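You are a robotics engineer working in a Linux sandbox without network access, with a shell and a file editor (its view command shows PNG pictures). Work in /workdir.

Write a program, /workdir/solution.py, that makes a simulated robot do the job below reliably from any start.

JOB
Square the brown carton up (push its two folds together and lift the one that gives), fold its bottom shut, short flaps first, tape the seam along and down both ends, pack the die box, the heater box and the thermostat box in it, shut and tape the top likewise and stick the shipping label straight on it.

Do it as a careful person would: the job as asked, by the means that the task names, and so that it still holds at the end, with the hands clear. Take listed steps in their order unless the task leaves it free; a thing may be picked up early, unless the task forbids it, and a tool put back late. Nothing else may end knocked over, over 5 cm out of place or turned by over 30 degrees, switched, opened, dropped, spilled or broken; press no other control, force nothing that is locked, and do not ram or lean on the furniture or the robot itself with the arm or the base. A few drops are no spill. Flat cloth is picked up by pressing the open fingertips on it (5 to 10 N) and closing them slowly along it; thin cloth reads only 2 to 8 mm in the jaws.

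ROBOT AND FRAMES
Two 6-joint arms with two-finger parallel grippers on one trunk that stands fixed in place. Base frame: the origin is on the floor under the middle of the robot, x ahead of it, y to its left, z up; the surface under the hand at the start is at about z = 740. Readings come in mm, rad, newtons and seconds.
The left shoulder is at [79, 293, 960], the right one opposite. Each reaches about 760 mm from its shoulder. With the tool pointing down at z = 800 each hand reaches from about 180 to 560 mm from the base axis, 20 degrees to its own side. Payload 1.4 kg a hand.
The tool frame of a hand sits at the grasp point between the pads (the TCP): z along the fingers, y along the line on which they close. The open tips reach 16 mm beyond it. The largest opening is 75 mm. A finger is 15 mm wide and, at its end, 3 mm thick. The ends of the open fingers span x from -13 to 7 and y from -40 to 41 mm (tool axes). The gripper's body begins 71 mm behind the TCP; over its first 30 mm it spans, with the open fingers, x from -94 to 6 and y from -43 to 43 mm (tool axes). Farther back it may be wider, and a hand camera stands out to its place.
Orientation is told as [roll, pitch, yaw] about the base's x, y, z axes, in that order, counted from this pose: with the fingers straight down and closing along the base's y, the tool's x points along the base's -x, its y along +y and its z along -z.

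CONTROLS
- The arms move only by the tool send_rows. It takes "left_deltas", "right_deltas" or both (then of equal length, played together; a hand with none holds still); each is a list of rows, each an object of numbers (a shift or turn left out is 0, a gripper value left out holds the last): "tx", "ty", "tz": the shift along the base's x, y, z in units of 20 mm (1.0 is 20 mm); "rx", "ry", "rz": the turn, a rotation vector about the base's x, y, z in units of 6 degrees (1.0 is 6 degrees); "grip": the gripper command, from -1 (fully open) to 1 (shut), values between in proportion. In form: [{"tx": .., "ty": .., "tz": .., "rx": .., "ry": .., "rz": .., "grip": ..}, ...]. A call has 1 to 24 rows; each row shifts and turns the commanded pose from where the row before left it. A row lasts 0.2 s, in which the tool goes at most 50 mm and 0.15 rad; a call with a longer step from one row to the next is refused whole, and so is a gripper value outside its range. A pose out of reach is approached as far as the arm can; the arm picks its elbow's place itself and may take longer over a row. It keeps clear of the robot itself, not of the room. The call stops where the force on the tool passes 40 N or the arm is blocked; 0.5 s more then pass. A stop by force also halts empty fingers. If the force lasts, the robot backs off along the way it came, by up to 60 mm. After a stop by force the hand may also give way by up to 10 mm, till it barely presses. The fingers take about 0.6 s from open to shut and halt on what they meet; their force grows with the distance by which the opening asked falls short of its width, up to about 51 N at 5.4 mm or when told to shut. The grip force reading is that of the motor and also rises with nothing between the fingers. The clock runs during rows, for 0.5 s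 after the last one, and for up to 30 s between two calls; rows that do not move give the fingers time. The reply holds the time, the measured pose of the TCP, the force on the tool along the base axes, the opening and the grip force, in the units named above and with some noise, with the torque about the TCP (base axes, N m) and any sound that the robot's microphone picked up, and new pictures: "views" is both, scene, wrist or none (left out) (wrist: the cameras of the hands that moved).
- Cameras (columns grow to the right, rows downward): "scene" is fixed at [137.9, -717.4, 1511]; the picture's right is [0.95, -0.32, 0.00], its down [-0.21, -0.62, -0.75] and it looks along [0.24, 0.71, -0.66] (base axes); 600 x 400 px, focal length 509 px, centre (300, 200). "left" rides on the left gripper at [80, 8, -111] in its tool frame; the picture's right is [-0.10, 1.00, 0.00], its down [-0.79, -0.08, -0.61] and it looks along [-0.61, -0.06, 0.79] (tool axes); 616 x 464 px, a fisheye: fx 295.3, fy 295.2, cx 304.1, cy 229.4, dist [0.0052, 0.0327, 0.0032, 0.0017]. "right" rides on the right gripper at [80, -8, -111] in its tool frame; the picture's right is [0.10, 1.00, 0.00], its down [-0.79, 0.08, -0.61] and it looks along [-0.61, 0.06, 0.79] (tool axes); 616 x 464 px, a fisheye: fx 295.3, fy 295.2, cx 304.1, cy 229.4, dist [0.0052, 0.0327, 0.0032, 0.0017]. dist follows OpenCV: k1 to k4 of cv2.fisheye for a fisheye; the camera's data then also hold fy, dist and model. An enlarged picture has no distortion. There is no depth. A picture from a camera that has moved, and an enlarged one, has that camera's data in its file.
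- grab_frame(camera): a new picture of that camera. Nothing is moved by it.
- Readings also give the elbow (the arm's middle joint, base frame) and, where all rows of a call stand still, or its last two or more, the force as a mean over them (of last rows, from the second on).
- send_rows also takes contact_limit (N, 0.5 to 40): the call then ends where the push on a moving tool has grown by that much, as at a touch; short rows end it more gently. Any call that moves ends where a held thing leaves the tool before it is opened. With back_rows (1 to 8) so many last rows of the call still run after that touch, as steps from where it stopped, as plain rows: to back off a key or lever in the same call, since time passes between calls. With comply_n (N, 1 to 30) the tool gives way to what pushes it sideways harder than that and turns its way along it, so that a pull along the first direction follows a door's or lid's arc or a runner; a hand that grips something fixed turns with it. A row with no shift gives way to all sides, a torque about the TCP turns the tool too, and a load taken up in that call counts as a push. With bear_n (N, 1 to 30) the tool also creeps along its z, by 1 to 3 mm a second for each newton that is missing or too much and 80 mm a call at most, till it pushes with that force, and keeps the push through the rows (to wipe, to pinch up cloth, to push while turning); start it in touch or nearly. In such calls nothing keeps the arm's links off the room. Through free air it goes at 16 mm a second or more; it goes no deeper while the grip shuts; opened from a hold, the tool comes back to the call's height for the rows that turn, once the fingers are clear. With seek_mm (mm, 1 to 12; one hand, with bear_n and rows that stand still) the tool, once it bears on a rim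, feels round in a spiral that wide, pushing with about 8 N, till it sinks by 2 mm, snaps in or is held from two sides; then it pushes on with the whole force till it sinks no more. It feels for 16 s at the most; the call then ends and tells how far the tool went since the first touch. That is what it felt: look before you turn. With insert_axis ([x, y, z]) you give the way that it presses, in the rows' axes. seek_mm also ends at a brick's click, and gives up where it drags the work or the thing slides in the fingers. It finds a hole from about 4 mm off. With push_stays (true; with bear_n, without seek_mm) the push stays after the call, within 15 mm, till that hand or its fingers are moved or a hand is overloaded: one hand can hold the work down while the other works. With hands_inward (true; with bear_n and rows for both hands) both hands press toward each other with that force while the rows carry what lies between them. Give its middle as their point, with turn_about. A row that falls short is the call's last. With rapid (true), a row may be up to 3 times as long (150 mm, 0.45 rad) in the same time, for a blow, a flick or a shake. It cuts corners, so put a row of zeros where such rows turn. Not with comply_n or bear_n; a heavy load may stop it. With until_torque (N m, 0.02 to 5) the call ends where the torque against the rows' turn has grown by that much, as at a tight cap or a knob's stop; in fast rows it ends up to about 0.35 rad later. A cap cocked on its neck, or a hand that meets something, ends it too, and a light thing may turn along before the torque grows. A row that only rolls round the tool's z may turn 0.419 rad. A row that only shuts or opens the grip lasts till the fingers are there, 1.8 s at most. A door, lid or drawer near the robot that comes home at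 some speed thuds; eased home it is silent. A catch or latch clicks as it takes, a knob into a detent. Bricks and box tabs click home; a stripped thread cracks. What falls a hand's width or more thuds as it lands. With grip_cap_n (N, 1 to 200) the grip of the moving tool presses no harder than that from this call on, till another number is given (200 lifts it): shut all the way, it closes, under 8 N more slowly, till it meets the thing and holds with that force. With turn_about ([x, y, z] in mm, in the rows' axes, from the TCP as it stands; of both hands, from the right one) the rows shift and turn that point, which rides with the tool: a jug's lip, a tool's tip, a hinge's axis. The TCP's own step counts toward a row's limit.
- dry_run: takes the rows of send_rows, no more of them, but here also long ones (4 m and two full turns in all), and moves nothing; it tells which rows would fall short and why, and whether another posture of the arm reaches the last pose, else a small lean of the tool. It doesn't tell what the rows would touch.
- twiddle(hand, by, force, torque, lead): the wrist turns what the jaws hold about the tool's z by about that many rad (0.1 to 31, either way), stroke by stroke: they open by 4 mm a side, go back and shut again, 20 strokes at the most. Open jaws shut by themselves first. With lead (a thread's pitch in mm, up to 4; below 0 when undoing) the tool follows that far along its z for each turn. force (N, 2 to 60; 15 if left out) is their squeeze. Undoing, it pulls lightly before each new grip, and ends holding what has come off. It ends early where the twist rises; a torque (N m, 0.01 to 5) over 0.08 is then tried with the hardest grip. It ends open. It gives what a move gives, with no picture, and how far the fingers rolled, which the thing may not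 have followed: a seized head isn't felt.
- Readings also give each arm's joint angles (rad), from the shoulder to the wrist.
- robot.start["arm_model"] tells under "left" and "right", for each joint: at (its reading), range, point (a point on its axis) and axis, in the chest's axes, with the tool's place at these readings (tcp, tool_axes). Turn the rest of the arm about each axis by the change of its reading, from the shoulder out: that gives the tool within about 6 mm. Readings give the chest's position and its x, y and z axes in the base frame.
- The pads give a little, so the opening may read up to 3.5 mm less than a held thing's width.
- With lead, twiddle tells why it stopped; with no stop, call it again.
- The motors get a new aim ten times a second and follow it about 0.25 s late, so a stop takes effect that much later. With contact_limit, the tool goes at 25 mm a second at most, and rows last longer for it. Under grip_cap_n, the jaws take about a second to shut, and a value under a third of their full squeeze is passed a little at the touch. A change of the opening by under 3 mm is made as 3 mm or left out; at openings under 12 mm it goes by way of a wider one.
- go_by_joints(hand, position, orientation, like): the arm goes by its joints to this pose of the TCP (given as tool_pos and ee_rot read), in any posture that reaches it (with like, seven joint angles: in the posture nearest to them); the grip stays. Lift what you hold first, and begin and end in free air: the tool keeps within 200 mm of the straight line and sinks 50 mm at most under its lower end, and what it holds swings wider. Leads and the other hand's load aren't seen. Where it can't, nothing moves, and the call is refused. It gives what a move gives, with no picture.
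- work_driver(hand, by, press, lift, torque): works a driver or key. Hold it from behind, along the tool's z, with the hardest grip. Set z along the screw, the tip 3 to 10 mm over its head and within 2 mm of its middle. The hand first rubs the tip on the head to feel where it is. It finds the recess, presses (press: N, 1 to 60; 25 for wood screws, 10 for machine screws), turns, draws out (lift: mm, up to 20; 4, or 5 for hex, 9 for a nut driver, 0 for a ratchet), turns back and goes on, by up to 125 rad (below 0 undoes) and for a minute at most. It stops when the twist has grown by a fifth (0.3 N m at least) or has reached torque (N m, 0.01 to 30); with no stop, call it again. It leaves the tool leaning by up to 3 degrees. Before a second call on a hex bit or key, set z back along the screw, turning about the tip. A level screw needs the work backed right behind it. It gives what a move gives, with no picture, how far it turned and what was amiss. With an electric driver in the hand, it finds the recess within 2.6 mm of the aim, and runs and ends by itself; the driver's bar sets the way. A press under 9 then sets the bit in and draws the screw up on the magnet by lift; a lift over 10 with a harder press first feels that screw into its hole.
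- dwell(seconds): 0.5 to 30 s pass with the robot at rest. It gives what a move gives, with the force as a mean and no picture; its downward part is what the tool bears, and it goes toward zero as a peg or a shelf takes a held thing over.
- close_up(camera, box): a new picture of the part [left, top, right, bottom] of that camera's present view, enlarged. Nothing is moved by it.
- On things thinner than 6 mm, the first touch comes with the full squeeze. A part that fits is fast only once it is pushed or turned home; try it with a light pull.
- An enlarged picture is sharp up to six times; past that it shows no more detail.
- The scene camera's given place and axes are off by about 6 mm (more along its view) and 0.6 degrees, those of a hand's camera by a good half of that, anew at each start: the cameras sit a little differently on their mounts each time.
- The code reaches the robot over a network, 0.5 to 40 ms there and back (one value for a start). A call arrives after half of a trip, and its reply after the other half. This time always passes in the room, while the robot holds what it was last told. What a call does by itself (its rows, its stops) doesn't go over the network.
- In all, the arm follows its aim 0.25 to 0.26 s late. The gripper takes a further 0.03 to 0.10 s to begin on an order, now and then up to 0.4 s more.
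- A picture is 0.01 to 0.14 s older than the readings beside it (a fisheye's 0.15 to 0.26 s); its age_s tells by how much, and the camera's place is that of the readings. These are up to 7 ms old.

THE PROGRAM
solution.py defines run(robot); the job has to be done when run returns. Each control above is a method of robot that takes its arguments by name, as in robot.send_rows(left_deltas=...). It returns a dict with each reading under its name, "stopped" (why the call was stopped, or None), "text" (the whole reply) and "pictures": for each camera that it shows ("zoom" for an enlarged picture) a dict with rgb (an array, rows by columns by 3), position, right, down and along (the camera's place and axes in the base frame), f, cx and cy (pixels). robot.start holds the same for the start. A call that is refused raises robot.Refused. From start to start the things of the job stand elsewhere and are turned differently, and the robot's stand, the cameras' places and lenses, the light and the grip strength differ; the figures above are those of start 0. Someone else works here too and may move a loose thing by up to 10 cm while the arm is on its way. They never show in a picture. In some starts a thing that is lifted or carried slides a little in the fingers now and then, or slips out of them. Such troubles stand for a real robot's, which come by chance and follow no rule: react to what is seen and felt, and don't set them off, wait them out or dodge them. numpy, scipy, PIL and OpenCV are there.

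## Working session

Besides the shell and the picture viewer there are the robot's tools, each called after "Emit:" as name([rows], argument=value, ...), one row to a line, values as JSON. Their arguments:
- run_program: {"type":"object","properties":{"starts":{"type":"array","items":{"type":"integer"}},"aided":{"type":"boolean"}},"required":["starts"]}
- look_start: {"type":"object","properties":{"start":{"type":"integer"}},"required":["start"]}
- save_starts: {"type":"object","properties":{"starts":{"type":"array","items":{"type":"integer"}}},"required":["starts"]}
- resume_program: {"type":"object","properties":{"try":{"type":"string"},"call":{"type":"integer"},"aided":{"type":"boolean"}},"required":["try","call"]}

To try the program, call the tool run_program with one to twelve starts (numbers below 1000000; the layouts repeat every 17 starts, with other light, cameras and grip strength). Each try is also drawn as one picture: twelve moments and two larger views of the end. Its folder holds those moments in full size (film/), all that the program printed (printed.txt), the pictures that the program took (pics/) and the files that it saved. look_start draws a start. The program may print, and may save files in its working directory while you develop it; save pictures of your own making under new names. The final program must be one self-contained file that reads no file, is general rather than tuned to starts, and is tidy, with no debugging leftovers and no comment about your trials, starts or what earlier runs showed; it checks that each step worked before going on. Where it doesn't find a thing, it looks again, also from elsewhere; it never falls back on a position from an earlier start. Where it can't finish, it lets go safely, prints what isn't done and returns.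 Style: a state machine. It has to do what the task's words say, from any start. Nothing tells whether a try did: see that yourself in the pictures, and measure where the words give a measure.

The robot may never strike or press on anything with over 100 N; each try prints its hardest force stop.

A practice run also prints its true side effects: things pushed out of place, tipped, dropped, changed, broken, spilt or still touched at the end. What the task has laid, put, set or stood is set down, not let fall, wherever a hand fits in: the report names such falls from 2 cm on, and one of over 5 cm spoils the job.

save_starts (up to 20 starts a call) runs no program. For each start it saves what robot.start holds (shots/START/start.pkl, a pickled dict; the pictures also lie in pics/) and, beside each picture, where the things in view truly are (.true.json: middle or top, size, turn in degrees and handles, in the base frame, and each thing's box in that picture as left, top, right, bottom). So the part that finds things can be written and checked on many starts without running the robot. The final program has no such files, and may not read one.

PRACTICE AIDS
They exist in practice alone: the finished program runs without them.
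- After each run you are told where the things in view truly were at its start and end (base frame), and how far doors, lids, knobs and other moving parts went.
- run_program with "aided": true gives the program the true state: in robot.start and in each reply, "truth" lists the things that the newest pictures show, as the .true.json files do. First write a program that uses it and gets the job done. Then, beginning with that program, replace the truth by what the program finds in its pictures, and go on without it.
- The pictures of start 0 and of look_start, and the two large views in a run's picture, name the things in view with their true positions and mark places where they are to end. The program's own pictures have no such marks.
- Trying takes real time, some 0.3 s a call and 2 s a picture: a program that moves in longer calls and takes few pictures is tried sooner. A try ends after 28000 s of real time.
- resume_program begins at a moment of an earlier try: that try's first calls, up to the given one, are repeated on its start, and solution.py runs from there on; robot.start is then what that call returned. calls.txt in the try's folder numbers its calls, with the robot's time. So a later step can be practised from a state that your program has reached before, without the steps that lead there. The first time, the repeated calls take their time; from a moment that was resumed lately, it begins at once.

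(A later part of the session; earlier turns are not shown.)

```bash
cd /workdir; cat src/a_geo.py src/b_arm.py
```

```text
import math

import cv2
import numpy as np
from scipy.spatial.transform import Rotation

EX, EY, EZ = np.eye(3)
FLAT = np.array([1.0, 1.0, 0.0])
DOWN = np.diag([-1.0, 1.0, -1.0])
HANDS = LEFT, RIGHT = ('left', 'right')
OTHER = {LEFT: RIGHT, RIGHT: LEFT}
TABLE = 740.0
TCP, TIP = np.zeros(3), 16*EZ
CORNERS = np.array([(x, y, z) for x in (-1, 1) for y in (-1, 1) for z in (-1, 1)], float)


class Trouble(Exception):
    """A step did not work."""


def V(*values):
    return np.array(values, float)


def norm(v):
    return float(np.linalg.norm(v))


def unit(v):
    return v/np.linalg.norm(v, axis=-1, keepdims=True)


def dot(a, b):
    return (a*b).sum(-1)


def sind(a):
    return np.sin(np.radians(a))


def cosd(a):
    return np.cos(np.radians(a))


def heading(v):
    return math.degrees(math.atan2(v[1], v[0]))


def toward(degrees):
    return V(cosd(degrees), sind(degrees), 0)


def wrap(a, period=360.0):
    return (a + period/2) % period - period/2


def exp_rot(v):
    return cv2.Rodrigues(np.asarray(v, float))[0]


def log_rot(R):
    return Rotation.from_matrix(R).as_rotvec()


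def rot(axis, degrees):
    return exp_rot(unit(axis)*math.radians(degrees))


def rz(degrees):
    return rot(EZ, degrees)


def frame(z, y=None, x=None):
    """Tool axes from the fingers' direction and a wish for the y or the x axis."""
    z = unit(z)
    x = unit(np.cross(y, z) if y is not None else x - z*(x @ z))
    return np.column_stack([x, np.cross(z, x), z])


def on_table(p):
    return V(p[0], p[1], TABLE)


# ---------------------------------------------------------------- the arms

class Arm:
    """Kinematics of one arm, and what it takes to make its soft joints arrive."""
    UPPER, FORE, CRANK, WRIST, HAND = 264.0, math.hypot(245, 60), math.atan2(60, 245), 74.0, V(44, 0, 166.35)
    STIFFNESS = V(80, 80, 80, 10, 10, 10)
    FRICTION = V(6, 21, 19, 21, 17, 17)*1e-3

    def __init__(self, hand, start):
        self.side = 1 if hand == LEFT else -1
        self.base = V(*start['chest position']) + V(60, 300*self.side, 0)
        self.low, self.high = np.delete(start['arm_model'][hand]['range'], 2, axis=0).T
        self.load, self.held, self.gap = None, np.zeros((0, 4)), 75.0
        self.sag, self.drag = np.zeros(6), self.FRICTION.copy()
        self.doubt = np.array([np.diag([10e-3, 0.3*f])**2 for f in self.FRICTION])

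    def rest(self, p, R):
        """Takes this pose as both wanted and commanded."""
        self.q = self.believed = self.seen = self.command = self.solve(p, R)[0]
        self.lean, self.effort, self.trim = np.zeros((3, 6))
        self.sent = p, R

    def plane(self, azimuth):
        c, s = np.cos(azimuth)[..., None], np.sin(azimuth)[..., None]
        return c*EX + s*EY, c*EY - s*EX

    def chain(self, q):
        """Shoulder, elbow, knuckle, wrist and TCP, the tool's axes and the six joint axes."""
        out, left = self.plane(-self.side*q[..., 0])
        q = q[..., None]

        def link(angle):
            return np.sin(angle)*out + np.cos(angle)*EZ
        pitch = q[..., 1:4, :].sum(-2)
        shoulder = self.base + 20*out
        elbow = shoulder + self.UPPER*link(q[..., 1, :])
        knuckle = elbow + self.FORE*link(q[..., 1, :] + q[..., 2, :] - self.CRANK)
        wrist = knuckle + self.WRIST*link(pitch)
        back = link(pitch + math.pi/2)
        z = np.sin(q[..., 4, :])*link(pitch) - self.side*np.cos(q[..., 4, :])*left
        x = np.cos(q[..., 5, :])*back - self.side*np.sin(q[..., 5, :])*np.cross(z, back)
        tcp = wrist + self.HAND[0]*x + self.HAND[2]*z
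        axes = [-self.side*EZ + 0*z, left, left, left, -self.side*back, -self.side*z]
        return np.stack([shoulder, elbow, knuckle, wrist, tcp], -2), np.stack([x, np.cross(z, x), z], -1), np.stack(axes, -2)

    def pose(self, q):
        points, R, _ = self.chain(q)
        return points[..., 4, :], R

    def solve(self, p, R):
        """Joint angles for poses of the TCP, and by how many degrees they are within reach."""
        x, z = R[..., 0], R[..., 2]
        wrist = p - R @ self.HAND - self.base
        azimuth = np.arctan2(wrist[..., 1], wrist[..., 0])
        out, left = self.plane(azimuth)
        pitch = (np.arctan2(dot(z, out), z[..., 2]) + 1) % (2*math.pi) - 1
        back = np.cos(pitch)[..., None]*out - np.sin(pitch)[..., None]*EZ
        a, b = dot(wrist, out) - 20 - self.WRIST*np.sin(pitch), wrist[..., 2] - self.WRIST*np.cos(pitch)
        bend = np.arccos(np.clip((a*a + b*b - self.UPPER**2 - self.FORE**2)/(2*self.UPPER*self.FORE), -1, 1))
        lift = np.arctan2(a, b) - np.arctan2(self.FORE*np.sin(bend), self.UPPER + self.FORE*np.cos(bend))
        q = np.stack([-self.side*azimuth, lift, bend + self.CRANK, pitch - lift - bend - self.CRANK,
                      np.arccos(np.clip(-self.side*dot(z, left), -1, 1)),
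                      -self.side*np.arctan2(dot(np.cross(back, x), z), dot(back, x))], -1)
        return q, self.margin(q) - np.maximum(0, np.hypot(a, b) - self.UPPER - self.FORE)

    def margin(self, q):
        """Degrees to the joints' ends, to the stretched elbow and to the wrist over the shoulder."""
        lift, bend, pitch = q[..., 1], q[..., 2] - self.CRANK, q[..., 1:4].sum(-1)
        reach = 20 + self.UPPER*np.sin(lift) + self.FORE*np.sin(lift + bend) + self.WRIST*np.sin(pitch)
        ends = np.degrees(np.minimum(q - self.low, self.high - q).min(-1))
        return np.minimum(np.minimum(ends, np.degrees(bend) - 15), (reach - 90)/3)

    def levers(self, q, point):
        """How a point of the tool moves with each joint."""
        points, R, axes = self.chain(q)
        return np.cross(axes, points[4] + R @ point - np.vstack([self.base, points[[0, 1, 2, 3, 3]]]))

    def windup(self, q, force, point):
        """How far the joints must be wound up to bear the load and exert this force at a point of the tool."""
        torque = self.levers(q, point) @ force
        if self.load is not None:
            torque = torque + self.load[0]*self.levers(q, self.load[1])[:, 2]
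        return torque/1000/self.STIFFNESS

    def aim(self, q, effort):
        """The pose to command so that the joints come to q."""
        self.lean = np.clip(self.lean + (q - self.believed)/0.004, -1, 1)
        self.q = self.believed = q
        self.effort = effort
        self.command = np.clip(q + self.sag + self.lean*self.drag + effort, self.low + 0.01, self.high - 0.01)
        self.command[2] = max(self.command[2], self.CRANK + 0.1)
        return self.pose(self.command)

    def observe(self, q):
        """In free air: learns each joint's sag and friction (a Kalman filter) from where it came to rest."""
        moved, wound = q - self.seen, self.command - q - self.effort
        for j in range(6):
            P = self.doubt[j] + np.diag([2e-3 + 0.01*min(1.0, norm(moved)), 3e-4])**2
            if abs(self.lean[j]) > 0.95 and moved[j]*self.lean[j] > 0.006:
                H = V(1, np.sign(self.lean[j]))
                gain = P @ H/(H @ P @ H + 4e-3**2)
                step = gain*np.clip(wound[j] - self.sag[j] - H[1]*self.drag[j], -0.04, 0.04)
                self.sag[j] += step[0]
                self.drag[j] = np.clip(self.drag[j] + step[1], 0.4*self.FRICTION[j], 2*self.FRICTION[j])
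                P = P - np.outer(gain, H @ P)
            self.doubt[j] = P
        self.sag = np.clip(self.sag, wound - 1.2*self.drag, wound + 1.2*self.drag)
        self.lean = np.clip((wound - self.sag)/self.drag, -1, 1)
        self.believed = self.seen = q

    def steer(self, q, normals, point, gain):
        """In touch: winds the joints up against the error that lies across these directions."""
        error = self.q - q
        if len(normals):
            N = self.levers(self.q, point) @ np.array(normals).T
            give = N/self.STIFFNESS[:, None]
            error = error - give @ np.linalg.solve(N.T @ give, N.T @ error)
        self.trim = self.trim + gain*error

    def spheres(self, q, gap=None):
        """Centres and radii of balls that cover the arm, the hand and what it holds; the fingertips come first."""
        half = (self.gap if gap is None else gap)/2
        fingers = [(x, s*(half + r - 1), z, r) for z, xs, r in (
            (12, (-3, 2), 4), (-2, (-11, 0), 6), (-18, (-22, -2), 8), (-35, (-38, -21, -4), 10), (-53, (-72, -50, -28, -7), 13))
            for x in xs for s in (-1, 1)]
        body = [(x, y, -84, 14) for x in (-80, -56, -32, -8) for y in (-29, 29)] + [(-80, 0, -84, 14), (-8, 0, -84, 14)]
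        rest = [(-44, 0, -115, 31), (-44, 0, -145, 33), (20, 0, -115, 10), (50, 0, -120, 10), (90, 0, -121, 20)]
        local = np.vstack([fingers + body + rest, self.held])
        points, R, axes = self.chain(q)
        shoulder, elbow, knuckle, wrist, tcp = (points[..., k, :] for k in range(5))
        crank = elbow + 60*unit(np.cross(knuckle - elbow, axes[..., 2, :]))
        links = [wrist, wrist + 45*self.side*axes[..., 4, :], knuckle] + [knuckle + s*(crank - knuckle) for s in (0.25, 0.5, 0.75, 1)]
        links += [elbow + s*(shoulder - elbow) for s in (0, 0.25, 0.5, 0.75, 1)]
        centres = np.concatenate([tcp[..., None, :] + local[:, :3] @ np.swapaxes(R, -1, -2), np.stack(links, -2)], -2)
        return centres, np.concatenate([local[:, 3], [38, 33, 42, 38, 38, 45, 50, 48, 40, 40, 40, 45]])


class Goal:
    """Where a point of the tool is to go, with the tool's axes and the opening; any push means that it touches."""

    def __init__(self, at=None, R=None, gap=None, push=None, point=TIP, q=None):
        self.at, self.R, self.gap, self.point, self.q = at, R, gap, point, q
        self.touch = push is not None
        self.push = push if self.touch else np.zeros(3)


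class Rig:
    """Both arms: turns goals into rows and keeps the readings."""

    def __init__(self, robot):
        self.robot, self.now, self.heard = robot, robot.start, ''
        self.arm = {h: Arm(h, robot.start) for h in HANDS}
        for h in HANDS:
            self.arm[h].rest(*self.pose(h))

    def call(self, name, **arguments):
        try:
            reply = getattr(self.robot, name)(**arguments)
        except self.robot.Refused as why:
            raise Trouble(f'the robot refused: {why}') from why
        if 'left_tool_pos' in reply:
            self.now = reply
        self.heard += ''.join(line for line in reply['text'].split('\n') if line.startswith('heard'))
        return reply

    def pose(self, h):
        return V(*self.now[h + '_tool_pos']), Rotation.from_euler('xyz', self.now[h + '_ee_rot']).as_matrix() @ DOWN

    def joints(self, h):
        return self.arm[h].solve(*self.pose(h))[0]

    def where(self, h, point=TIP):
        p, R = self.pose(h)
        return p + R @ point

    def wanted(self, h, point=TIP):
        p, R = self.arm[h].pose(self.arm[h].q)
        return p + R @ point, R

    def gap(self, h):
        return self.now[h + '_finger_gap']

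    def leg(self, h, goal, speed, turn):
        """Number of rows to a goal, and the joints as a function of the share of the way."""
        arm = self.arm[h]
        q0, (p0, R0) = arm.q, self.wanted(h, goal.point)
        if goal.q is not None:
            p, R = arm.pose(q0 + np.linspace(0, 1, 6)[:, None]*(goal.q - q0))
            way = np.linalg.norm(np.diff(p + R @ goal.point, axis=0), axis=1).max()*5
            swing = max(norm(log_rot(b @ a.T)) for a, b in zip(R, R[1:]))*5
            return max(way/speed, math.degrees(max(swing, np.abs(goal.q - q0).max()/1.5))/turn)/0.2, lambda s: q0 + s*(goal.q - q0)
        shift = np.zeros(3) if goal.at is None else goal.at - p0
        swing = np.zeros(3) if goal.R is None else log_rot(goal.R @ R0.T)

        def joints(s):
            R = exp_rot(s*swing) @ R0
            q, margin = arm.solve(p0 + s*shift - R @ goal.point, R)
            self.margin = min(self.margin, margin)
            return np.clip(q, arm.low + 0.02, arm.high - 0.02)
        return max(norm(shift)/speed, math.degrees(norm(swing))/turn)/0.2, joints

    def move(self, speed=230, turn=40, hold=0, settle=0, cap=None, **ways):
        """Moves the named hands through their goals, in step; with settle, till they are that near (mm)."""
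        ways = {h: w if isinstance(w, list) else [w] for h, w in ways.items() if w}
        rows = {h: [] for h in ways}
        self.margin = 90.0
        last = max(map(len, ways.values())) - 1
        for k in range(last + 1):
            goals = {h: w[min(k, len(w) - 1)] for h, w in ways.items()}
            legs = {h: self.leg(h, g, speed, turn) for h, g in goals.items()}
            length = max(leg[0] for leg in legs.values())
            head, tail = [0.5]*int(k == 0 and length > 1.5), [0.6, 0.25]*(k == last)
            steps = head + [1.0]*max(k < last, math.ceil(length - sum(head + tail) - 0.05)) + tail
            effort = {h: self.arm[h].effort for h in ways}
            for h, g in goals.items():
                self.arm[h].trim = self.arm[h].trim*g.touch
            for s in np.cumsum(steps)/sum(steps):
                aims = {}
                for h, g in goals.items():
                    arm, q = self.arm[h], legs[h][1](s)
                    aims[h] = arm.aim(q, (1 - s)*effort[h] + s*(arm.windup(q, g.push, g.point) + arm.trim))
                self.add_rows(rows, aims, goals)
        self.send({h: r + [{'tx': 0.0}]*hold for h, r in rows.items()}, **({'grip_cap_n': cap} if cap else {}))
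        free = [h for h, g in goals.items() if not g.touch]
        for h in goals:
            if h in free:
                self.arm[h].observe(self.joints(h))
            self.arm[h].seen = self.joints(h)
        for _ in range(3*bool(settle)):
            off = {h: Goal(point=goals[h].point) for h in free
                   if norm(self.where(h, goals[h].point) - self.wanted(h, goals[h].point)[0]) > settle}
            if off:
                self.move(**off)

    def steer(self, h, normals=(), point=TIP, gain=0.6):
        self.arm[h].steer(self.joints(h), normals, point, gain)

    def add_rows(self, rows, aims, goals):
        steps = {h: np.concatenate([(p - self.arm[h].sent[0])/20, np.degrees(log_rot(R @ self.arm[h].sent[1].T))/6])
                 for h, (p, R) in aims.items()}
        parts = math.ceil(max(max(norm(s[:3])/2.48, norm(s[3:])/1.42, 1e-6) for s in steps.values()))
        for h, step in steps.items():
            row = dict(zip(('tx', 'ty', 'tz', 'rx', 'ry', 'rz'), map(float, step/parts)))
            if goals[h].gap is not None:
                row['grip'] = float(np.clip(1 - goals[h].gap/37.5, -1, 1))
            rows[h] += [row]*parts
            self.arm[h].sent = aims[h]

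    def send(self, rows, **options):
        for i in range(0, len(next(iter(rows.values()))), 24):
            reply = self.call('send_rows', **{h + '_deltas': r[i:i + 24] for h, r in rows.items()}, **options)
            for h in HANDS:
                self.arm[h].gap = self.gap(h)
            if reply['stopped'] or 'out of reach' in reply['text']:
                for h in rows:
                    self.arm[h].rest(*self.pose(h))
                raise Trouble(f"the {' and '.join(rows)} hand was stopped: {reply['stopped'] or 'out of reach'}")
```

```bash
cd /workdir; cat src/c_things.py src/d_space.py
```

```text
# ---------------------------------------------------------------- the things

class Block:
    """A box, or a cylinder about its third axis; its paint tells how it looks."""
    RING = np.array([(cosd(a), sind(a), z) for a in range(0, 360, 18) for z in (-1, 1)])

    def __init__(self, centre, size, paint=None, axes=np.eye(3), round_=False):
        self.centre, self.half, self.paint, self.axes, self.round = V(*centre), V(*size)/2, paint, axes, round_

    def corners(self):
        return self.centre + ((self.RING if self.round else CORNERS)*self.half) @ self.axes.T

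    def placed(self, p, R):
        return Block(p + R @ self.centre, 2*self.half, self.paint, R @ self.axes, self.round)

    def distance(self, points):
        d = np.abs((points - self.centre) @ self.axes)
        if self.round:
            d[..., 0], d[..., 1] = np.hypot(d[..., 0], d[..., 1]), 0
        d = d - self.half
        return np.linalg.norm(np.maximum(d, 0), axis=-1) + np.minimum(d.max(-1), 0)


class Thing:
    """Something that rests on the table. Its state x is its place, its heading and what else may vary."""

    def __init__(self, parts, x=(0, 0, 0), period=360):
        self.parts, self.x, self.period = parts, V(*x), period

    @property
    def place(self):
        return on_table(self.x)

    @property
    def axes(self):
        return rz(self.x[2])

    def blocks(self, x=None):
        x = self.x if x is None else x
        return [part.placed(on_table(x), rz(x[2])) for part in self.parts]

    def corners(self, x=None):
        return np.vstack([block.corners() for block in self.blocks(x)])


class Carton(Thing):
    """The carton, lying or standing. x also holds the angle between its walls and those of the upper four flaps."""
    LONG, SHORT, WALL, FLAP, CARD = 200.0, 140.0, 101.0, 70.0, 4.0

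    def __init__(self):
        super().__init__([], (0, 0, 0, 2, 0, 0, 0, 0))
        self.lying, self.lower = True, 0.0

    def middle(self, x=None):
        """The middle of the walls."""
        x = self.x if x is None else x
        if self.lying:
            return on_table(x) + (self.CARD + self.SHORT/2*abs(sind(x[3])))*EZ
        return on_table(x) + (52 if self.lower else 121)*EZ

    def blocks(self, x=None):
        x = self.x if x is None else x
        slant, parts = toward(x[3]), []
        for k, (along, width, across, depth, crease) in enumerate(
                [(slant, self.SHORT, EX, self.LONG, 47)]*2 + [(EX, self.LONG, slant, self.SHORT, 51)]*2):
            side = (-1, 1)[k % 2]
            out = np.cross(along, EZ)*side*(1 if k < 2 else -1)
            middle = side*depth/2*across + self.CARD/2*out
            parts.append(Block(middle, (width + 4, self.CARD, self.WALL), 'card', np.column_stack([along, out, EZ])))
            for end, angle in ((1, x[4 + k]), (-1, self.lower)):
                flap = cosd(angle)*end*EZ - sind(angle)*out
                parts.append(Block(middle + crease*end*EZ + self.FLAP/2*flap, (width - 5, self.CARD, self.FLAP), 'card',
                                   np.column_stack([along, np.cross(flap, along), flap])))
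        R = rz(x[2]) @ rot(EX, 90) if self.lying else rz(x[2])
        return [part.placed(self.middle(x), R) for part in parts]


BOXES = {'heater box': ((115, 46, 36), 'plain'), 'die box': ((110, 52, 40), 'green'), 'thermostat box': ((62, 46, 38), 'orange')}
GUN = [Block((-90.5, -19, 29), (125, 20, 32), 'red'), Block((36, 9.5, 29), (106, 106, 48), 'orange', round_=True),
       Block((36, 9.5, 54), (72, 72, 1), 'red', round_=True), Block((141, -50, 29), (25, 25, 52), 'dark', round_=True),
       Block((100, -35, 29), (80, 30, 48), None, rz(-20))]
FEEDER = [Block((0, 26, 37), (120, 118, 74), 'dark'), Block((0, 0, 75), (76, 114, 0.2), 'white')]
SHEET = rot(EX, 54)
LEAFLET = [Block((0, 0, 133), (420, 328, 1), None, SHEET)]


# ---------------------------------------------------------------- free space

class Space:
    """Plans the arms' ways among the things that are known."""
    TIPS, ARM = 8, 12

    def __init__(self, rig):
        self.rig, self.arm, self.things = rig, rig.arm, {}
        chest = V(*rig.now['chest position'])
        self.body = Block(chest - 260*EZ, np.eye(3), (250, 900, 600))
        self.top = Block(V(500, 0, TABLE - 200), np.eye(3), (2000, 3000, 400))
        self.random = np.random.default_rng(0)

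    def blocks(self, without=()):
        return [block for name, thing in self.things.items() if name not in without for block in thing.blocks()]

    def clearance(self, h, q, gap=None, without=(), tips=True, extra=()):
        """Least distance from an arm in these postures to the things, the table and the robot's body."""
        centres, radii = self.arm[h].spheres(q, gap)
        least = (self.body.distance(centres[..., :-self.ARM + 3, :]) - radii[:-self.ARM + 3]).min(-1) + 15
        first = 0 if tips else self.TIPS
        for block in self.blocks(without) + [self.top] + list(extra):
            least = np.minimum(least, (block.distance(centres[..., first:, :]) - radii[first:]).min(-1))
        return least

    def apart(self, left, right, gaps=(None, None)):
        """Least distance between the arms in these postures."""
        (a, ra), (b, rb) = self.arm[LEFT].spheres(left, gaps[0]), self.arm[RIGHT].spheres(right, gaps[1])
        square = dot(a, a)[..., :, None] + dot(b, b)[..., None, :] - 2*a @ np.swapaxes(b, -1, -2)
        return (np.sqrt(np.maximum(square, 0)) - ra[:, None] - rb).min((-1, -2))

    def room(self, moving, gap=None):
        """Clearance of the moving arms, also from each other."""
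        q = {h: moving.get(h, self.arm[h].q) for h in HANDS}
        least = self.apart(q[LEFT], q[RIGHT]) - 25
        for h in moving:
            least = np.minimum(least, self.clearance(h, q[h]))
        return least

    def free(self, start, end, need):
        """Is the straight way by the joints clear? Near its ends less room will do."""
        n = 2 + int(max(np.abs(end[h] - start[h]).max() for h in end)/0.05)
        s = np.linspace(0, 1, n)
        room = self.room({h: start[h] + s[:, None]*(end[h] - start[h]) for h in end})
        steps = np.arange(n)
        return bool((room >= np.minimum(need, np.minimum(room[0] + 3*steps, room[-1] + 3*steps[::-1]) - 2)).all())

    def route(self, h, end):
        """Postures that lead one arm to a posture."""
        arm = self.arm[h]
        start = arm.q
        for need in (25, 12):
            if self.free({h: start}, {h: end}, need):
                return [end]
            share = self.random.uniform(size=(600, 1))
            vias = start + share*(end - start) + self.random.normal(size=(600, 6))*0.35*self.random.uniform(0.3, 1.5, (600, 1))
            vias = vias[arm.margin(vias) > 10]
            vias = vias[self.room({h: vias}) > need + 10]
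            vias = sorted(vias, key=lambda q: norm(q - start) + norm(q - end))[:80]
            first, second = [], []
            for via in vias:
                there, onward = self.free({h: start}, {h: via}, need), self.free({h: via}, {h: end}, need)
                if there and onward:
                    return [via, end]
                first += [via]*there
                second += [via]*onward
            pairs = sorted(((a, b) for a in first[:12] for b in second[:12]), key=lambda pair: norm(pair[0] - pair[1]))
            for a, b in pairs[:40]:
                if self.free({h: a}, {h: b}, need):
                    return [a, b, end]
        return None

    def travel(self, gaps={}, **ends):
        """Takes the named arms to these postures: together if that is clear, else one by one."""
        ends = {h: q for h, q in ends.items() if np.abs(q - self.arm[h].q).max() > 0.005 or h in gaps}
        if ends and self.free({h: self.arm[h].q for h in ends}, ends, 25):
            return self.rig.move(**{h: Goal(q=q, gap=gaps.get(h)) for h, q in ends.items()})
        while ends:
            for h in ends:
                way = self.route(h, ends[h]) if self.room({h: ends[h]}) > -15 else None
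                if way is not None:
                    self.rig.move(**{h: [Goal(q=q, gap=gaps.get(h)) for q in way]})
                    del ends[h]
                    break
            else:
                raise Trouble(f"no free way for the {' or '.join(ends)} arm")

    def rate(self, h, at, R, point=TIP, **how):
        """How well poses are reached: the lesser of the joints' margin (degrees) and the clearance (mm)."""
        q, margin = self.arm[h].solve(at - R @ point, R)
        return np.minimum(margin, self.clearance(h, q, **how) + 5)

    def posture(self, h, at, R, point=TIP):
        q, margin = self.arm[h].solve(at - R @ point, R)
        if margin < -5:
            raise Trouble(f'out of reach for the {h} arm')
        return q

    def hiding(self, h, q, eye, points):
        """The share of these points that an arm hides from a camera."""
        centres, radii = self.arm[h].spheres(q)
        sight, offset = unit(points - eye), centres - eye
        along = offset @ sight.T
        hit = (dot(offset, offset)[..., None] - along**2 < (radii[:, None] + 8)**2) & (along < np.linalg.norm(points - eye, axis=1))
        return hit.any(-2).mean(-1)

    def make_way(self, eye, points, hands=HANDS):
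        """Takes the arms out of a camera's sight of these points."""
        ends = {}
        for h in hands:
            arm = self.arm[h]
            turns = (-20, 0, 20) if h == LEFT else (-100, -80, -60, -40, -20, 0, 20)
            q = np.radians([(turn, lift, bend, np.clip(pitch - lift - bend, -70, 70), 90, 0) for turn in turns
                            for lift in (-40, -20, 0, 20) for bend in (60, 80, 100, 120) for pitch in (120, 160)])
            q[:, 5] = np.clip(arm.q[5], -0.8, 0.8)
            q = np.vstack([arm.q, q])
            cost = np.abs(q - arm.q).max(1) + 12*self.hiding(h, q, eye, points) + 20*((self.room({h: q}) < 30) | (arm.margin(q) < 8))
            ends[h] = q[np.argmin(cost)]
        self.travel(**ends)
```

```bash
cd /workdir; cat src/e_see.py src/dev.py src/survey.py; cat tools/ev.py tools/fake.py; cat dev/dbg.py
```

```text
# ---------------------------------------------------------------- seeing

def ramp(value, low, high):
    return np.clip((value - low)/(high - low), 0, 1)


def disc(radius):
    return cv2.getStructuringElement(cv2.MORPH_ELLIPSE, (2*max(1, round(radius)) + 1,)*2)


def sample(image, uv):
    uv = (uv - 0.5).astype(np.float32)
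    return cv2.remap(image, uv[..., 0], uv[..., 1], cv2.INTER_LINEAR, borderMode=cv2.BORDER_CONSTANT)


def fill(image, uv, value):
    cv2.fillConvexPoly(image, cv2.convexHull(np.round(np.clip(uv - 0.5, -3e3, 3e3)*8).astype(np.int32)), value, shift=3)


def white_of(picture):
    """The colour of the pale room in a wide picture."""
    rgb = cv2.blur(picture['rgb'], (5, 5))[::4, ::4].reshape(-1, 3).astype(float)
    rgb = rgb[(rgb.sum(1) > 250) & (rgb.max(1) < 250) & (np.ptp(rgb, axis=1) < 0.25*rgb.max(1))]
    return np.median(rgb/rgb.mean(1, keepdims=True), 0)*np.median(rgb.mean(1))


class View:
    """A picture without distortion. Its camera truly sits off its given place by error: a shift, and a turn about pivot."""
    CHROMA = {'card': (0.19, 0.21, 0.3, 0.7), 'orange': (0.41, 0.35, 0.58, 0.8), 'red': (0.62, 0.02, 0.3, 0.7),
              'green': (-0.72, 0.47, 0.25, 0.65)}

    def __init__(self, picture, white, pivot, error, doubt):
        self.eye, self.pivot, self.error, self.doubt = V(*picture['position']), pivot, np.array(error), doubt
        self.axes = np.array([picture['right'], picture['down'], picture['along']], float)
        self.f, self.centre = picture['f'], V(picture['cx'], picture['cy'])
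        rgb = picture['rgb']
        if picture.get('model') == 'fisheye':
            lens = np.array([[picture['f'], 0, picture['cx'] - 0.5], [0, picture['fy'], picture['cy'] - 0.5], [0, 0, 1]])
            self.f, self.centre = 260.0, V(400, 260)
            plain = np.array([[self.f, 0, 399.5], [0, self.f, 259.5], [0, 0, 1]])
            maps = cv2.fisheye.initUndistortRectifyMap(lens, V(*picture['dist']), np.eye(3), plain, (800, 520), cv2.CV_32FC1)
            rgb = cv2.remap(rgb, *maps, cv2.INTER_LINEAR)
        self.rgb = cv2.GaussianBlur(rgb.astype(np.float32), (0, 0), 0.8)/white.astype(np.float32)
        self.grey, self.maps = self.rgb.mean(2), {}
        top = self.rgb.max(2) + 0.03
        self.chroma = np.dstack([self.rgb[..., 0] - self.rgb[..., 1], self.rgb[..., 1] - self.rgb[..., 2]])/top[..., None]
        robot = (self.grey < 0.5) & (np.abs(cv2.blur(self.chroma, (5, 5))).sum(2) < 0.25)
        self.shown = 1 - cv2.dilate(cv2.morphologyEx(robot.astype(np.float32), cv2.MORPH_OPEN, disc(4)), disc(2))
        self.whole = np.ones_like(self.grey)

    def paint(self, name):
        """How much each pixel looks like this paint, from 0 to 1."""
        if name not in self.maps:
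            if name in self.CHROMA:
                a, b, low, high = self.CHROMA[name]
                share, off = self.chroma @ V(a, b)/(a*a + b*b), np.abs(self.chroma @ V(-b, a))/(a*a + b*b)
                image = ramp(share, low, high)*ramp(off/np.maximum(share, 0.5), 0.45, 0.25)
            elif name == 'dark':
                image = ramp(self.grey, 0.62, 0.42)*ramp(np.abs(self.chroma).sum(2), 0.4, 0.3)
            elif name == 'white':
                image = ramp(self.grey, 0.6, 0.95)
            else:
                image = np.log(self.grey + 0.05)/0.12
            self.maps[name] = image.astype(np.float32)
        return self.maps[name]

    def visible(self, name):
        return self.whole if name in ('dark', 'white') else self.shown*self.whole

    def position(self):
        return self.pivot + self.error[:3] + exp_rot(self.error[3:]) @ (self.eye - self.pivot)

    def local(self, points, error=None):
        error = self.error if error is None else error
        return ((points - self.pivot - error[:3]) @ exp_rot(error[3:]) + self.pivot - self.eye) @ self.axes.T

    def project(self, points, error=None):
        d = self.local(points, error)
        return self.centre + self.f*d[..., :2]/np.maximum(d[..., 2:], 5.0)

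    def hide(self, centres, radii):
        """Leaves out what lies behind these balls."""
        for (u, v), d, radius in zip(self.project(centres), self.local(centres), radii):
            if d[2] > 1.3*radius and max(abs(u), abs(v)) < 3000:
                cv2.circle(self.whole, (round(u), round(v)), round(self.f*radius*norm(d)/d[2]**2), 0, -1)

    def outline(self, blocks):
        """Points on the edges that should show: corners between which each lies, the share of the way, its paint."""
        corners = [block.corners() for block in blocks]
        first = np.cumsum([0] + [len(c) for c in corners])
        uv, depth = self.project(np.vstack(corners)), self.local(np.vstack(corners))[:, 2]
        names = [block.paint for block in blocks]
        codes = np.zeros(self.grey.shape, np.float32)
        for k in np.argsort([-norm(block.corners()[np.argmax(block.corners()[:, 2])]*EZ + block.centre*FLAT - self.eye)
                             for block in blocks]):
            if names[k]:
                fill(codes, uv[first[k]:first[k + 1]], names.index(names[k]) + 1)
        found = []
        for k, name in enumerate(names):
            if not name or depth[first[k]:first[k + 1]].min() < 15:
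                continue
            hull = first[k] + cv2.convexHull(uv[first[k]:first[k + 1]].astype(np.float32), returnPoints=False)[:, 0]
            edges = [(a, b, 1) for a, b in zip(hull, np.roll(hull, -1))]
            if name == 'plain':
                edges += [(first[k] + a, first[k] + b, 0) for a, b in ((1, 3), (3, 7), (7, 5), (5, 1))]
            for a, b, rim in edges:
                length = norm(uv[b] - uv[a])
                n = min(60, round(length/7))
                found += [(a, b, (i + 0.5)/n, names.index(name), rim) for i in range(n)]
        if not found:
            return None
        a, b, share, paint, rim = map(np.array, zip(*found))
        way = unit(uv[b] - uv[a])
        at, normal = uv[a] + share[:, None]*(uv[b] - uv[a]), way[:, ::-1]*V(1, -1)
        inner, outer = sample(codes, at[:, None] + V(-1.5, 3)[:, None]*normal[:, None]).T
        keep = (np.abs(inner - paint - 1) < 0.3) & (np.abs(outer - paint - 1) > 0.7) | (rim == 0)
        return a[keep], b[keep], share[keep], normal[keep], np.array(names, object)[paint[keep]]

    def edges(self, at, normal, paints, reach):
        """How far along its normal each edge is seen, how clearly, and whether its place is in sight."""
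        steps = np.arange(-reach - 3, reach + 4)
        grid = at[:, None] + steps[:, None]*normal[:, None]
        step, sight = np.zeros((2, len(at), 2*reach + 1))
        for name in set(paints):
            rows = paints == name
            profile, shown = sample(self.paint(name), grid[rows]), sample(self.visible(name), grid[rows])
            windows = np.lib.stride_tricks.sliding_window_view
            change = windows(profile, 7, 1) @ V(0.25, 0.35, 0.4, 0, -0.4, -0.35, -0.25)
            sight[rows] = windows(shown, 7, 1).min(2)
            step[rows] = (np.tanh(np.abs(change)) if name == 'plain' else change)*(sight[rows] > 0.9)
        best = np.argmax(step*(1 - 0.5*(steps[3:-3]/reach)**2), 1).clip(1, 2*reach - 1)
        before, peak, after = (step[np.arange(len(at)), best + k] for k in (-1, 0, 1))
        offset = best - reach + np.clip(0.5*(after - before)/np.maximum(2*peak - before - after, 1e-3), -1, 1)
        return offset, ramp(peak, 0.25, 0.55), sight[:, reach] > 0.9


def fit(views, shape, x, doubt, reach=(25, 15, 8, 5, 3, 3)):
    """Adjusts the state x of a shape, and the views' errors, till its edges lie on those seen (within reach, mm).

    Returns the state, the share of the edges in sight that match, and the share that is in sight."""
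    free = np.flatnonzero(doubt)
    spread = np.concatenate([np.asarray(doubt, float)[free]] + [view.doubt for view in views]) + 1e-9
    x0, errors0, change = np.array(x, float), [view.error for view in views], np.zeros(len(spread))

    def corners(state):
        return np.vstack([block.corners() for block in shape(state)])
    for mm in reach:
        x = x0.copy()
        x[free] += change[:len(free)]*spread[:len(free)]
        points, blocks = corners(x), shape(x)
        varied = [corners(x + 0.2*np.eye(len(x))[j]) for j in free]
        H, g, tally = np.eye(len(spread)), -change, np.full(3, 1e-6)
        for k, view in enumerate(views):
            own = len(free) + 6*k + np.arange(6)
            view.error = errors0[k] + change[own]*spread[own]
            outline = view.outline(blocks)
            if outline is None or not len(outline[0]):
                continue
            a, b, share, normal, paints = outline

            def places(points, error=None):
                uv = view.project(points, error)
                return uv[a] + share[:, None]*(uv[b] - uv[a])
            at, scale = places(points), np.median(view.local(points[a])[:, 2])/view.f
            offset, clear, sight = view.edges(at, normal, paints, int(np.clip(mm/scale, 3, 45)))
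            J = np.zeros((len(at), len(spread)))
            for j, other in enumerate(varied):
                J[:, j] = dot(places(other) - at, normal)/0.2
            for j, small in enumerate((0.2, 0.2, 0.2, 1e-3, 1e-3, 1e-3)):
                J[:, own[j]] = dot(places(points, view.error + small*np.eye(6)[j]) - at, normal)/small
            J, offset = J*spread*scale, offset*scale
            base = clear*min(1.0, 7*scale/25)/(0.5 + 0.5*scale)**2
            trial = np.zeros(len(spread))
            for tolerance in (0.6*mm, 0.3*mm + 0.3, 0.15*mm + 0.6):
                weight = base/(1 + ((offset - J @ trial)/tolerance)**2)
                trial = np.linalg.solve(np.eye(len(spread)) + J.T*weight @ J, J.T @ (weight*offset) - change)
            H, g = H + J.T*weight @ J, g + J.T @ (weight*offset)
            tally += ((clear > 0.3) & (np.abs(offset) < 1.5 + scale)).sum(), sight.sum(), len(sight)
        change = change + np.linalg.solve(H, g)
    x = x0.copy()
    x[free] += change[:len(free)]*spread[:len(free)]
    return x, tally[0]/tally[1], tally[1]/tally[2]


np.set_printoptions(precision=1, suppress=True, linewidth=200)
import pickle, base64, time
class DevRig(Rig):
    def __init__(s, robot):
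        s.T = {}; s.newest = []; s.n = 0; s.log = []
        s.note(robot.start); Rig.__init__(s, robot)
    def note(s, r):
        if r.get('truth'):
            s.newest = r['truth']
            for t in r['truth']: s.T[t['name'].replace('brown carton ', '')] = t
    def call(s, name, **kw):
        s.n += 1
        r = Rig.call(s, name, **kw); s.note(r)
        if r.get('stopped'): print(f'[{s.n}] STOPPED', r['stopped'])
        extra = [l for l in r['text'].split('\n') if l and not l.startswith(('left_','right_','clock','chest','left joints','right joints','stopped','truth','stops so far'))]
        if extra and name=='send_rows': print(f'[{s.n}] TEXT', extra)
        return r
    def move(s, **kw):
        Rig.move(s, **kw)
        if s.margin < -8: print(f'[{s.n}] IK MARGIN {s.margin:.0f}')
    def show(s, tag='', hands=HANDS):
        o = f"[{s.n}] {tag} t={s.now['clock']:.0f}"
        for h in hands:
            p, R = s.pose(h); pc, Rc = s.wanted(h)
            o += f" | {h[0]} {s.where(h)} e{s.where(h)-pc} r{np.degrees(norm(log_rot(R@Rc.T))):.1f} F{V(*s.now[h+'_contact_force']).round()} g{s.gap(h):.1f}"
        print(o)
    def record(s, tag, cam, box=None):
        r = s.call('grab_frame', camera=cam) if box is None else s.call('close_up', camera=cam, box=[int(v) for v in box])
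        p = r['pictures'][cam if box is None else 'zoom']
        s.log.append(dict(tag=tag, n=s.n, cam=cam, pic=p, truth=r.get('truth'), pose={h: s.pose(h) for h in HANDS}, gap={h: s.gap(h) for h in HANDS}))
        return p
def run(robot):
    b=DevRig(robot); sp=Space(b); sc=robot.start['pictures']['scene']; eye=V(*sc['position'])
    class Th:
        def __init__(s,*bl): s.bl=list(bl)
        def blocks(s): return s.bl
    sp.things['all']=Th(Block(V(400,-100,770),np.eye(3),(600,1100,90)),Block(V(790,-170,870),np.eye(3),(300,600,270)))
    def px(P):
        d=P-eye; return V(sc['cx'],sc['cy'])+sc['f']*V(d@sc['right'],d@sc['down'])/(d@sc['along'])
    def zoom(tag,P,mm):
        u=px(P); w=mm*sc['f']/norm(P-eye); b.record(tag,'scene',np.clip([u[0]-w*1.5,u[1]-w,u[0]+w*1.5,u[1]+w],0,[600,400,600,400]))
    try:
        pts=np.array([(x,y,750) for x in (250,400,550) for y in (-450,-300,-150,0,150,300)],float)
        sp.make_way(eye,pts); print([(np.degrees(b.arm[h].q).round(),sp.hiding(h,b.arm[h].q,eye,pts)) for h in HANDS])
        b.record('park','scene'); zoom('carton',V(400,-150,750),200); zoom('boxes',V(420,180,760),200)
        for h in HANDS: b.record('park',h)
        park={h:b.arm[h].q for h in HANDS}
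        for h in HANDS:
            s=1 if h==LEFT else -1
            poses=[(V(380,-130+s*230,900),rot(EY,-15)@DOWN),(V(380,-130+s*104,850),rz(90*s*0)@rot(EX,-30*s)@rot(EY,-10)@DOWN),(V(460,-60,850),rot(EX,-20*s)@rot(EY,-35)@DOWN),
                   (V(330,-150,850),rot(EX,-30*s)@DOWN),(V(380,-130+s*60,880),rz(-60*s)@rot(EY,-15)@DOWN),(V(400,-130+s*150,880),rz(50*s)@rot(EY,-15)@DOWN)]
            if h==RIGHT: poses+=[(V(400,-450,880),rot(EY,-10)@DOWN),(V(380,-430,860),rz(-122)@DOWN),(V(400,-170,1000),frame(toward(45),x=unit(-EZ-0.3*toward(135))))]
            else: poses+=[(V(400,200,880),rot(EY,-10)@DOWN),(V(470,190,870),rot(EY,-45)@DOWN)]
            for k,(P,R) in enumerate(poses):
                q,m=b.arm[h].solve(P-R@TIP,R)
                if m<0: print('skip',h,k,round(m)); continue
                try: sp.travel(gaps={h:0},**{h:q})
                except Trouble as e: print(h,k,e); continue
                b.move(**{h:Goal()},hold=1); b.record(f'{h}{k}',h); zoom(f'{h}{k}',b.where(h),60)
            sp.travel(**{h:park[h]})
    finally:
        pickle.dump(dict(log=b.log,T=b.T),open('log.pkl','wb'))
import pickle,sys,glob,json,time
for f in sorted(glob.glob('/workdir/src/[a-e]_*.py')): exec(open(f).read())
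from PIL import Image, ImageDraw
np.set_printoptions(precision=1,suppress=True,linewidth=200)
SCD=V(6,6,8,.01,.01,.01); HD=V(6,6,6,.07,.07,.07)
def things_of(T):
    th={}
    if 'back wall' in T:
        c=Carton(); yaw=T['inside']['yaw'] if 'inside' in T else T['brown carton']['yaw']; c.x[:2]=V(*T['back wall']['centre'])[:2]-70*toward(yaw)[:2]; c.x[2]=yaw; th['carton']=c
    for n,(size,paint) in BOXES.items():
        if n in T: th[n]=Thing([Block((0,0,size[2]/2),size,paint)],T[n]['centre'][:2]+[T[n]['yaw']],180)
    for n,k,parts in (('gun','red tape gun',GUN),('feeder','shipping label',FEEDER),('leaflet','leaflet',LEAFLET)):
        if k in T: th[n]=Thing(parts,T[k]['centre'][:2]+[T[k]['yaw']])
    return th
def draw(view,blocks,scale=1,allp=False):
    im=Image.fromarray(np.clip(view.rgb*150*(0.6+0.4*(view.shown*view.whole)[...,None]),0,255).astype(np.uint8)); im=im.resize((int(im.width*scale),int(im.height*scale)),Image.LANCZOS); d=ImageDraw.Draw(im)
    o=view.outline(blocks)
    if o is not None:
        a,b,s,n,p=o; uv=view.project(np.vstack([k.corners() for k in blocks])); at=(uv[a]+s[:,None]*(uv[b]-uv[a]))*scale
        for x,y in at: d.ellipse([x-1.3,y-1.3,x+.3,y+.3],fill=(0,255,255))
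    for k in blocks:
        if not k.paint:
            uv=view.project(k.corners())*scale; h=cv2.convexHull(uv.astype(np.float32))[:,0]; d.polygon([tuple(p) for p in h],outline=(255,0,255))
    return im
def mont(ims,cols,w,out='/tmp/m.png'):
    ims=[i.resize((w,int(i.height*w/i.width)),Image.LANCZOS) for i in ims]; h=max(i.height for i in ims)
    W=Image.new('RGB',(cols*w,h*((len(ims)+cols-1)//cols)))
    for k,i in enumerate(ims): W.paste(i,((k%cols)*w,(k//cols)*h))
    W.save(out)
def start(s): return pickle.load(open(f'/workdir/shots/{s%17}/start.pkl','rb'))
def truth(s):
    th={}
    for c in ['scene','left','right']:
        for t in json.load(open(f'/workdir/shots/{s}/pics/000_{c}.true.json'))['things']: th[t['name'].replace('brown carton ','')]=t
    return th
def viewof(e,st):
    w=white_of(st['pictures'][e['cam']])
    return View(e['pic'],w,V(*e['pic']['position']),np.zeros(6),SCD) if e['cam']=='scene' else View(e['pic'],w,e['pose'][e['cam']][0],np.zeros(6),HD)
import pickle, numpy as np
from scipy.spatial.transform import Rotation as Rot
class Fake:
    """Perfect tracking, no world."""
    class Refused(Exception): pass
    def __init__(s,n):
        s.start=pickle.load(open(f'/workdir/shots/{n}/start.pkl','rb')); s.now=dict(s.start); s.t=0; s.calls=0
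    def send_rows(s,left_deltas=None,right_deltas=None,**kw):
        n=dict(s.now); s.calls+=1
        for h,rows in (('left',left_deltas),('right',right_deltas)):
            if not rows: continue
            assert len(rows)<=24
            p=np.array(n[h+'_tool_pos'],float); R=Rot.from_euler('xyz',n[h+'_ee_rot'])
            for r in rows:
                d=20*np.array([r.get(k,0) for k in ('tx','ty','tz')]); w=np.radians(6)*np.array([r.get(k,0) for k in ('rx','ry','rz')])
                assert np.linalg.norm(d)<=50 and np.linalg.norm(w)<=0.15
                p=p+d; R=Rot.from_rotvec(w)*R
                if 'grip' in r: n[h+'_finger_gap']=37.5*(1-r['grip'])
            n[h+'_tool_pos']=p; n[h+'_ee_rot']=R.as_euler('xyz'); k=len(rows)
        n['clock']+=0.2*k+0.5; n['text']=''; n['stopped']=None; s.now=n; return n
    def dwell(s,seconds): s.now['clock']+=seconds; s.now['text']=''; return s.now
    def grab_frame(s,camera): return dict(s.now,text='',pictures=s.start['pictures'])
    def close_up(s,camera,box): return dict(s.now,text='',pictures={'zoom':s.start['pictures'][camera]})
np.set_printoptions(precision=1, suppress=True, linewidth=200)
class Dev(Rig):
    def __init__(s, robot):
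        s.T = {}; s.newest = []; s.n = 0
        s.note(robot.start); Rig.__init__(s, robot)
    def note(s, r):
        if r.get('truth'):
            s.newest = r['truth']
            for t in r['truth']: s.T[t['name'].replace('brown carton ', '')] = t
    def call(s, name, **kw):
        s.n += 1
        r = Rig.call(s, name, **kw); s.note(r)
        if r.get('stopped'): print(f'[{s.n}] STOPPED', r['stopped'])
        extra = [l for l in r['text'].split('\n') if not l.startswith(('left_','right_','clock','chest','left joints','right joints','stopped','truth','stops so far'))]
        if extra and name=='send_rows': print(f'[{s.n}] TEXT', extra)
        return r
    def move(s, **kw):
        ok = Rig.move(s, **kw)
        if s.miss > 3: print(f'[{s.n}] IK MISS {s.miss:.0f}')
        return ok
    def show(s, tag='', hands=HANDS):
        o = f"[{s.n}] {tag} t={s.now['clock']:.0f}"
        for h in hands:
            p, R = s.pose(h); pc, Rc = s.wanted(h)
            o += f" | {h[0]} {s.where(h)} e{s.where(h)-pc} r{np.degrees(norm(log_rot(R@Rc.T))):.1f} F{V(*s.now[h+'_contact_force']).round()} g{s.gap(h):.1f}"
        print(o)
    def pic(s, cam):
        return s.call('grab_frame', camera=cam)['pictures'][cam]
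    def zoom(s, cam, box):
        w, h = (600, 400) if cam == 'scene' else (616, 464)
        return s.call('close_up', camera=cam, box=[int(v) for v in np.clip(box, 0, [w, h, w, h])])['pictures']['zoom']
def cstate(b, tag='', cam=None, walls=False):
    if cam: b.pic(cam)
    T = b.T; o = []
    names = {t['name'].replace('brown carton ', '') for t in b.newest}
    if 'brown carton' in names: t = T['brown carton']; o.append(f"C{t['centre']} yaw{t['yaw']} tilt{t['tilt']}")
    if 'inside' in names and 'brown carton' not in names: t = T['inside']; o.append(f"in{t['top']} yaw{t['yaw']}")
    for n in sorted(names):
        t = T[n]
        if 'now' in t and (not walls or 'wall' in n): o.append(''.join(w[0] if w!='back' else 'k' for w in n.split()[:2])+f"={t['now']:.0f}")
    print(f'[{b.n}]', tag, ' '.join(o))
import pickle, base64
RESUME = None
def checkpoint(b, name, S):
    d = dict(n=b.n, T=b.T, newest=b.newest, now={k: v for k, v in b.now.items() if k not in ('pictures',)}, arms={h: b.arm[h].__dict__ for h in HANDS}, S=S, name=name)
    pickle.dump(d, open(f'ck_{name}.pkl', 'wb'))
    print(f'== CK {name} call {b.n}')
def stages(robot, *fs):
    S = {}; skip = None
    if RESUME:
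        d = pickle.loads(base64.b64decode(RESUME))
        b = Dev.__new__(Dev); b.robot = robot; b.n = d['n']; b.T = d['T']; b.newest = d['newest']; b.now = d['now']; b.arm = {}
        for h in HANDS:
            a = Arm.__new__(Arm); a.__dict__.update(d['arms'][h]); b.arm[h] = a
            if not hasattr(a,'sag'):
                a.sag=np.zeros(6); a.drag=a.FRICTION.copy(); a.doubt=np.array([np.diag([20e-3, 0.3*f])**2 for f in a.FRICTION])
                a.command=a.ik(*a.sent,a.q,margin=-0.2)[0]; a.believed=a.seen=b.joints(h); a.trim=np.zeros(6)
                if np.abs(a.effort).max()<1e-6 or a.load is not None: a.observe(a.seen)
        S = d['S']; skip = d['name']
        names = [f.__name__ for f in fs]
        if skip in names: fs = fs[names.index(skip)+1:]
    else:
        b = Dev(robot)
    for f in fs:
        f(b, S); checkpoint(b, f.__name__, S)
def cfull(b, tag='', cam='scene'):
    if cam: b.pic(cam)
    o=[]
    for t in b.newest:
        n=t['name'].replace('brown carton ','')
        if 'carton' in t['name'] and n!='inside':
            o.append((''.join(w[0] if w!='back' else 'k' for w in n.split()[:2]))+str([int(x) for x in t['centre']]).replace(' ','')+(f"={t['now']:.0f}" if 'now' in t else f"y{t['yaw']:.0f}t{t['tilt']}"))
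    print(f'[{b.n}]',tag,' '.join(sorted(o)))
```

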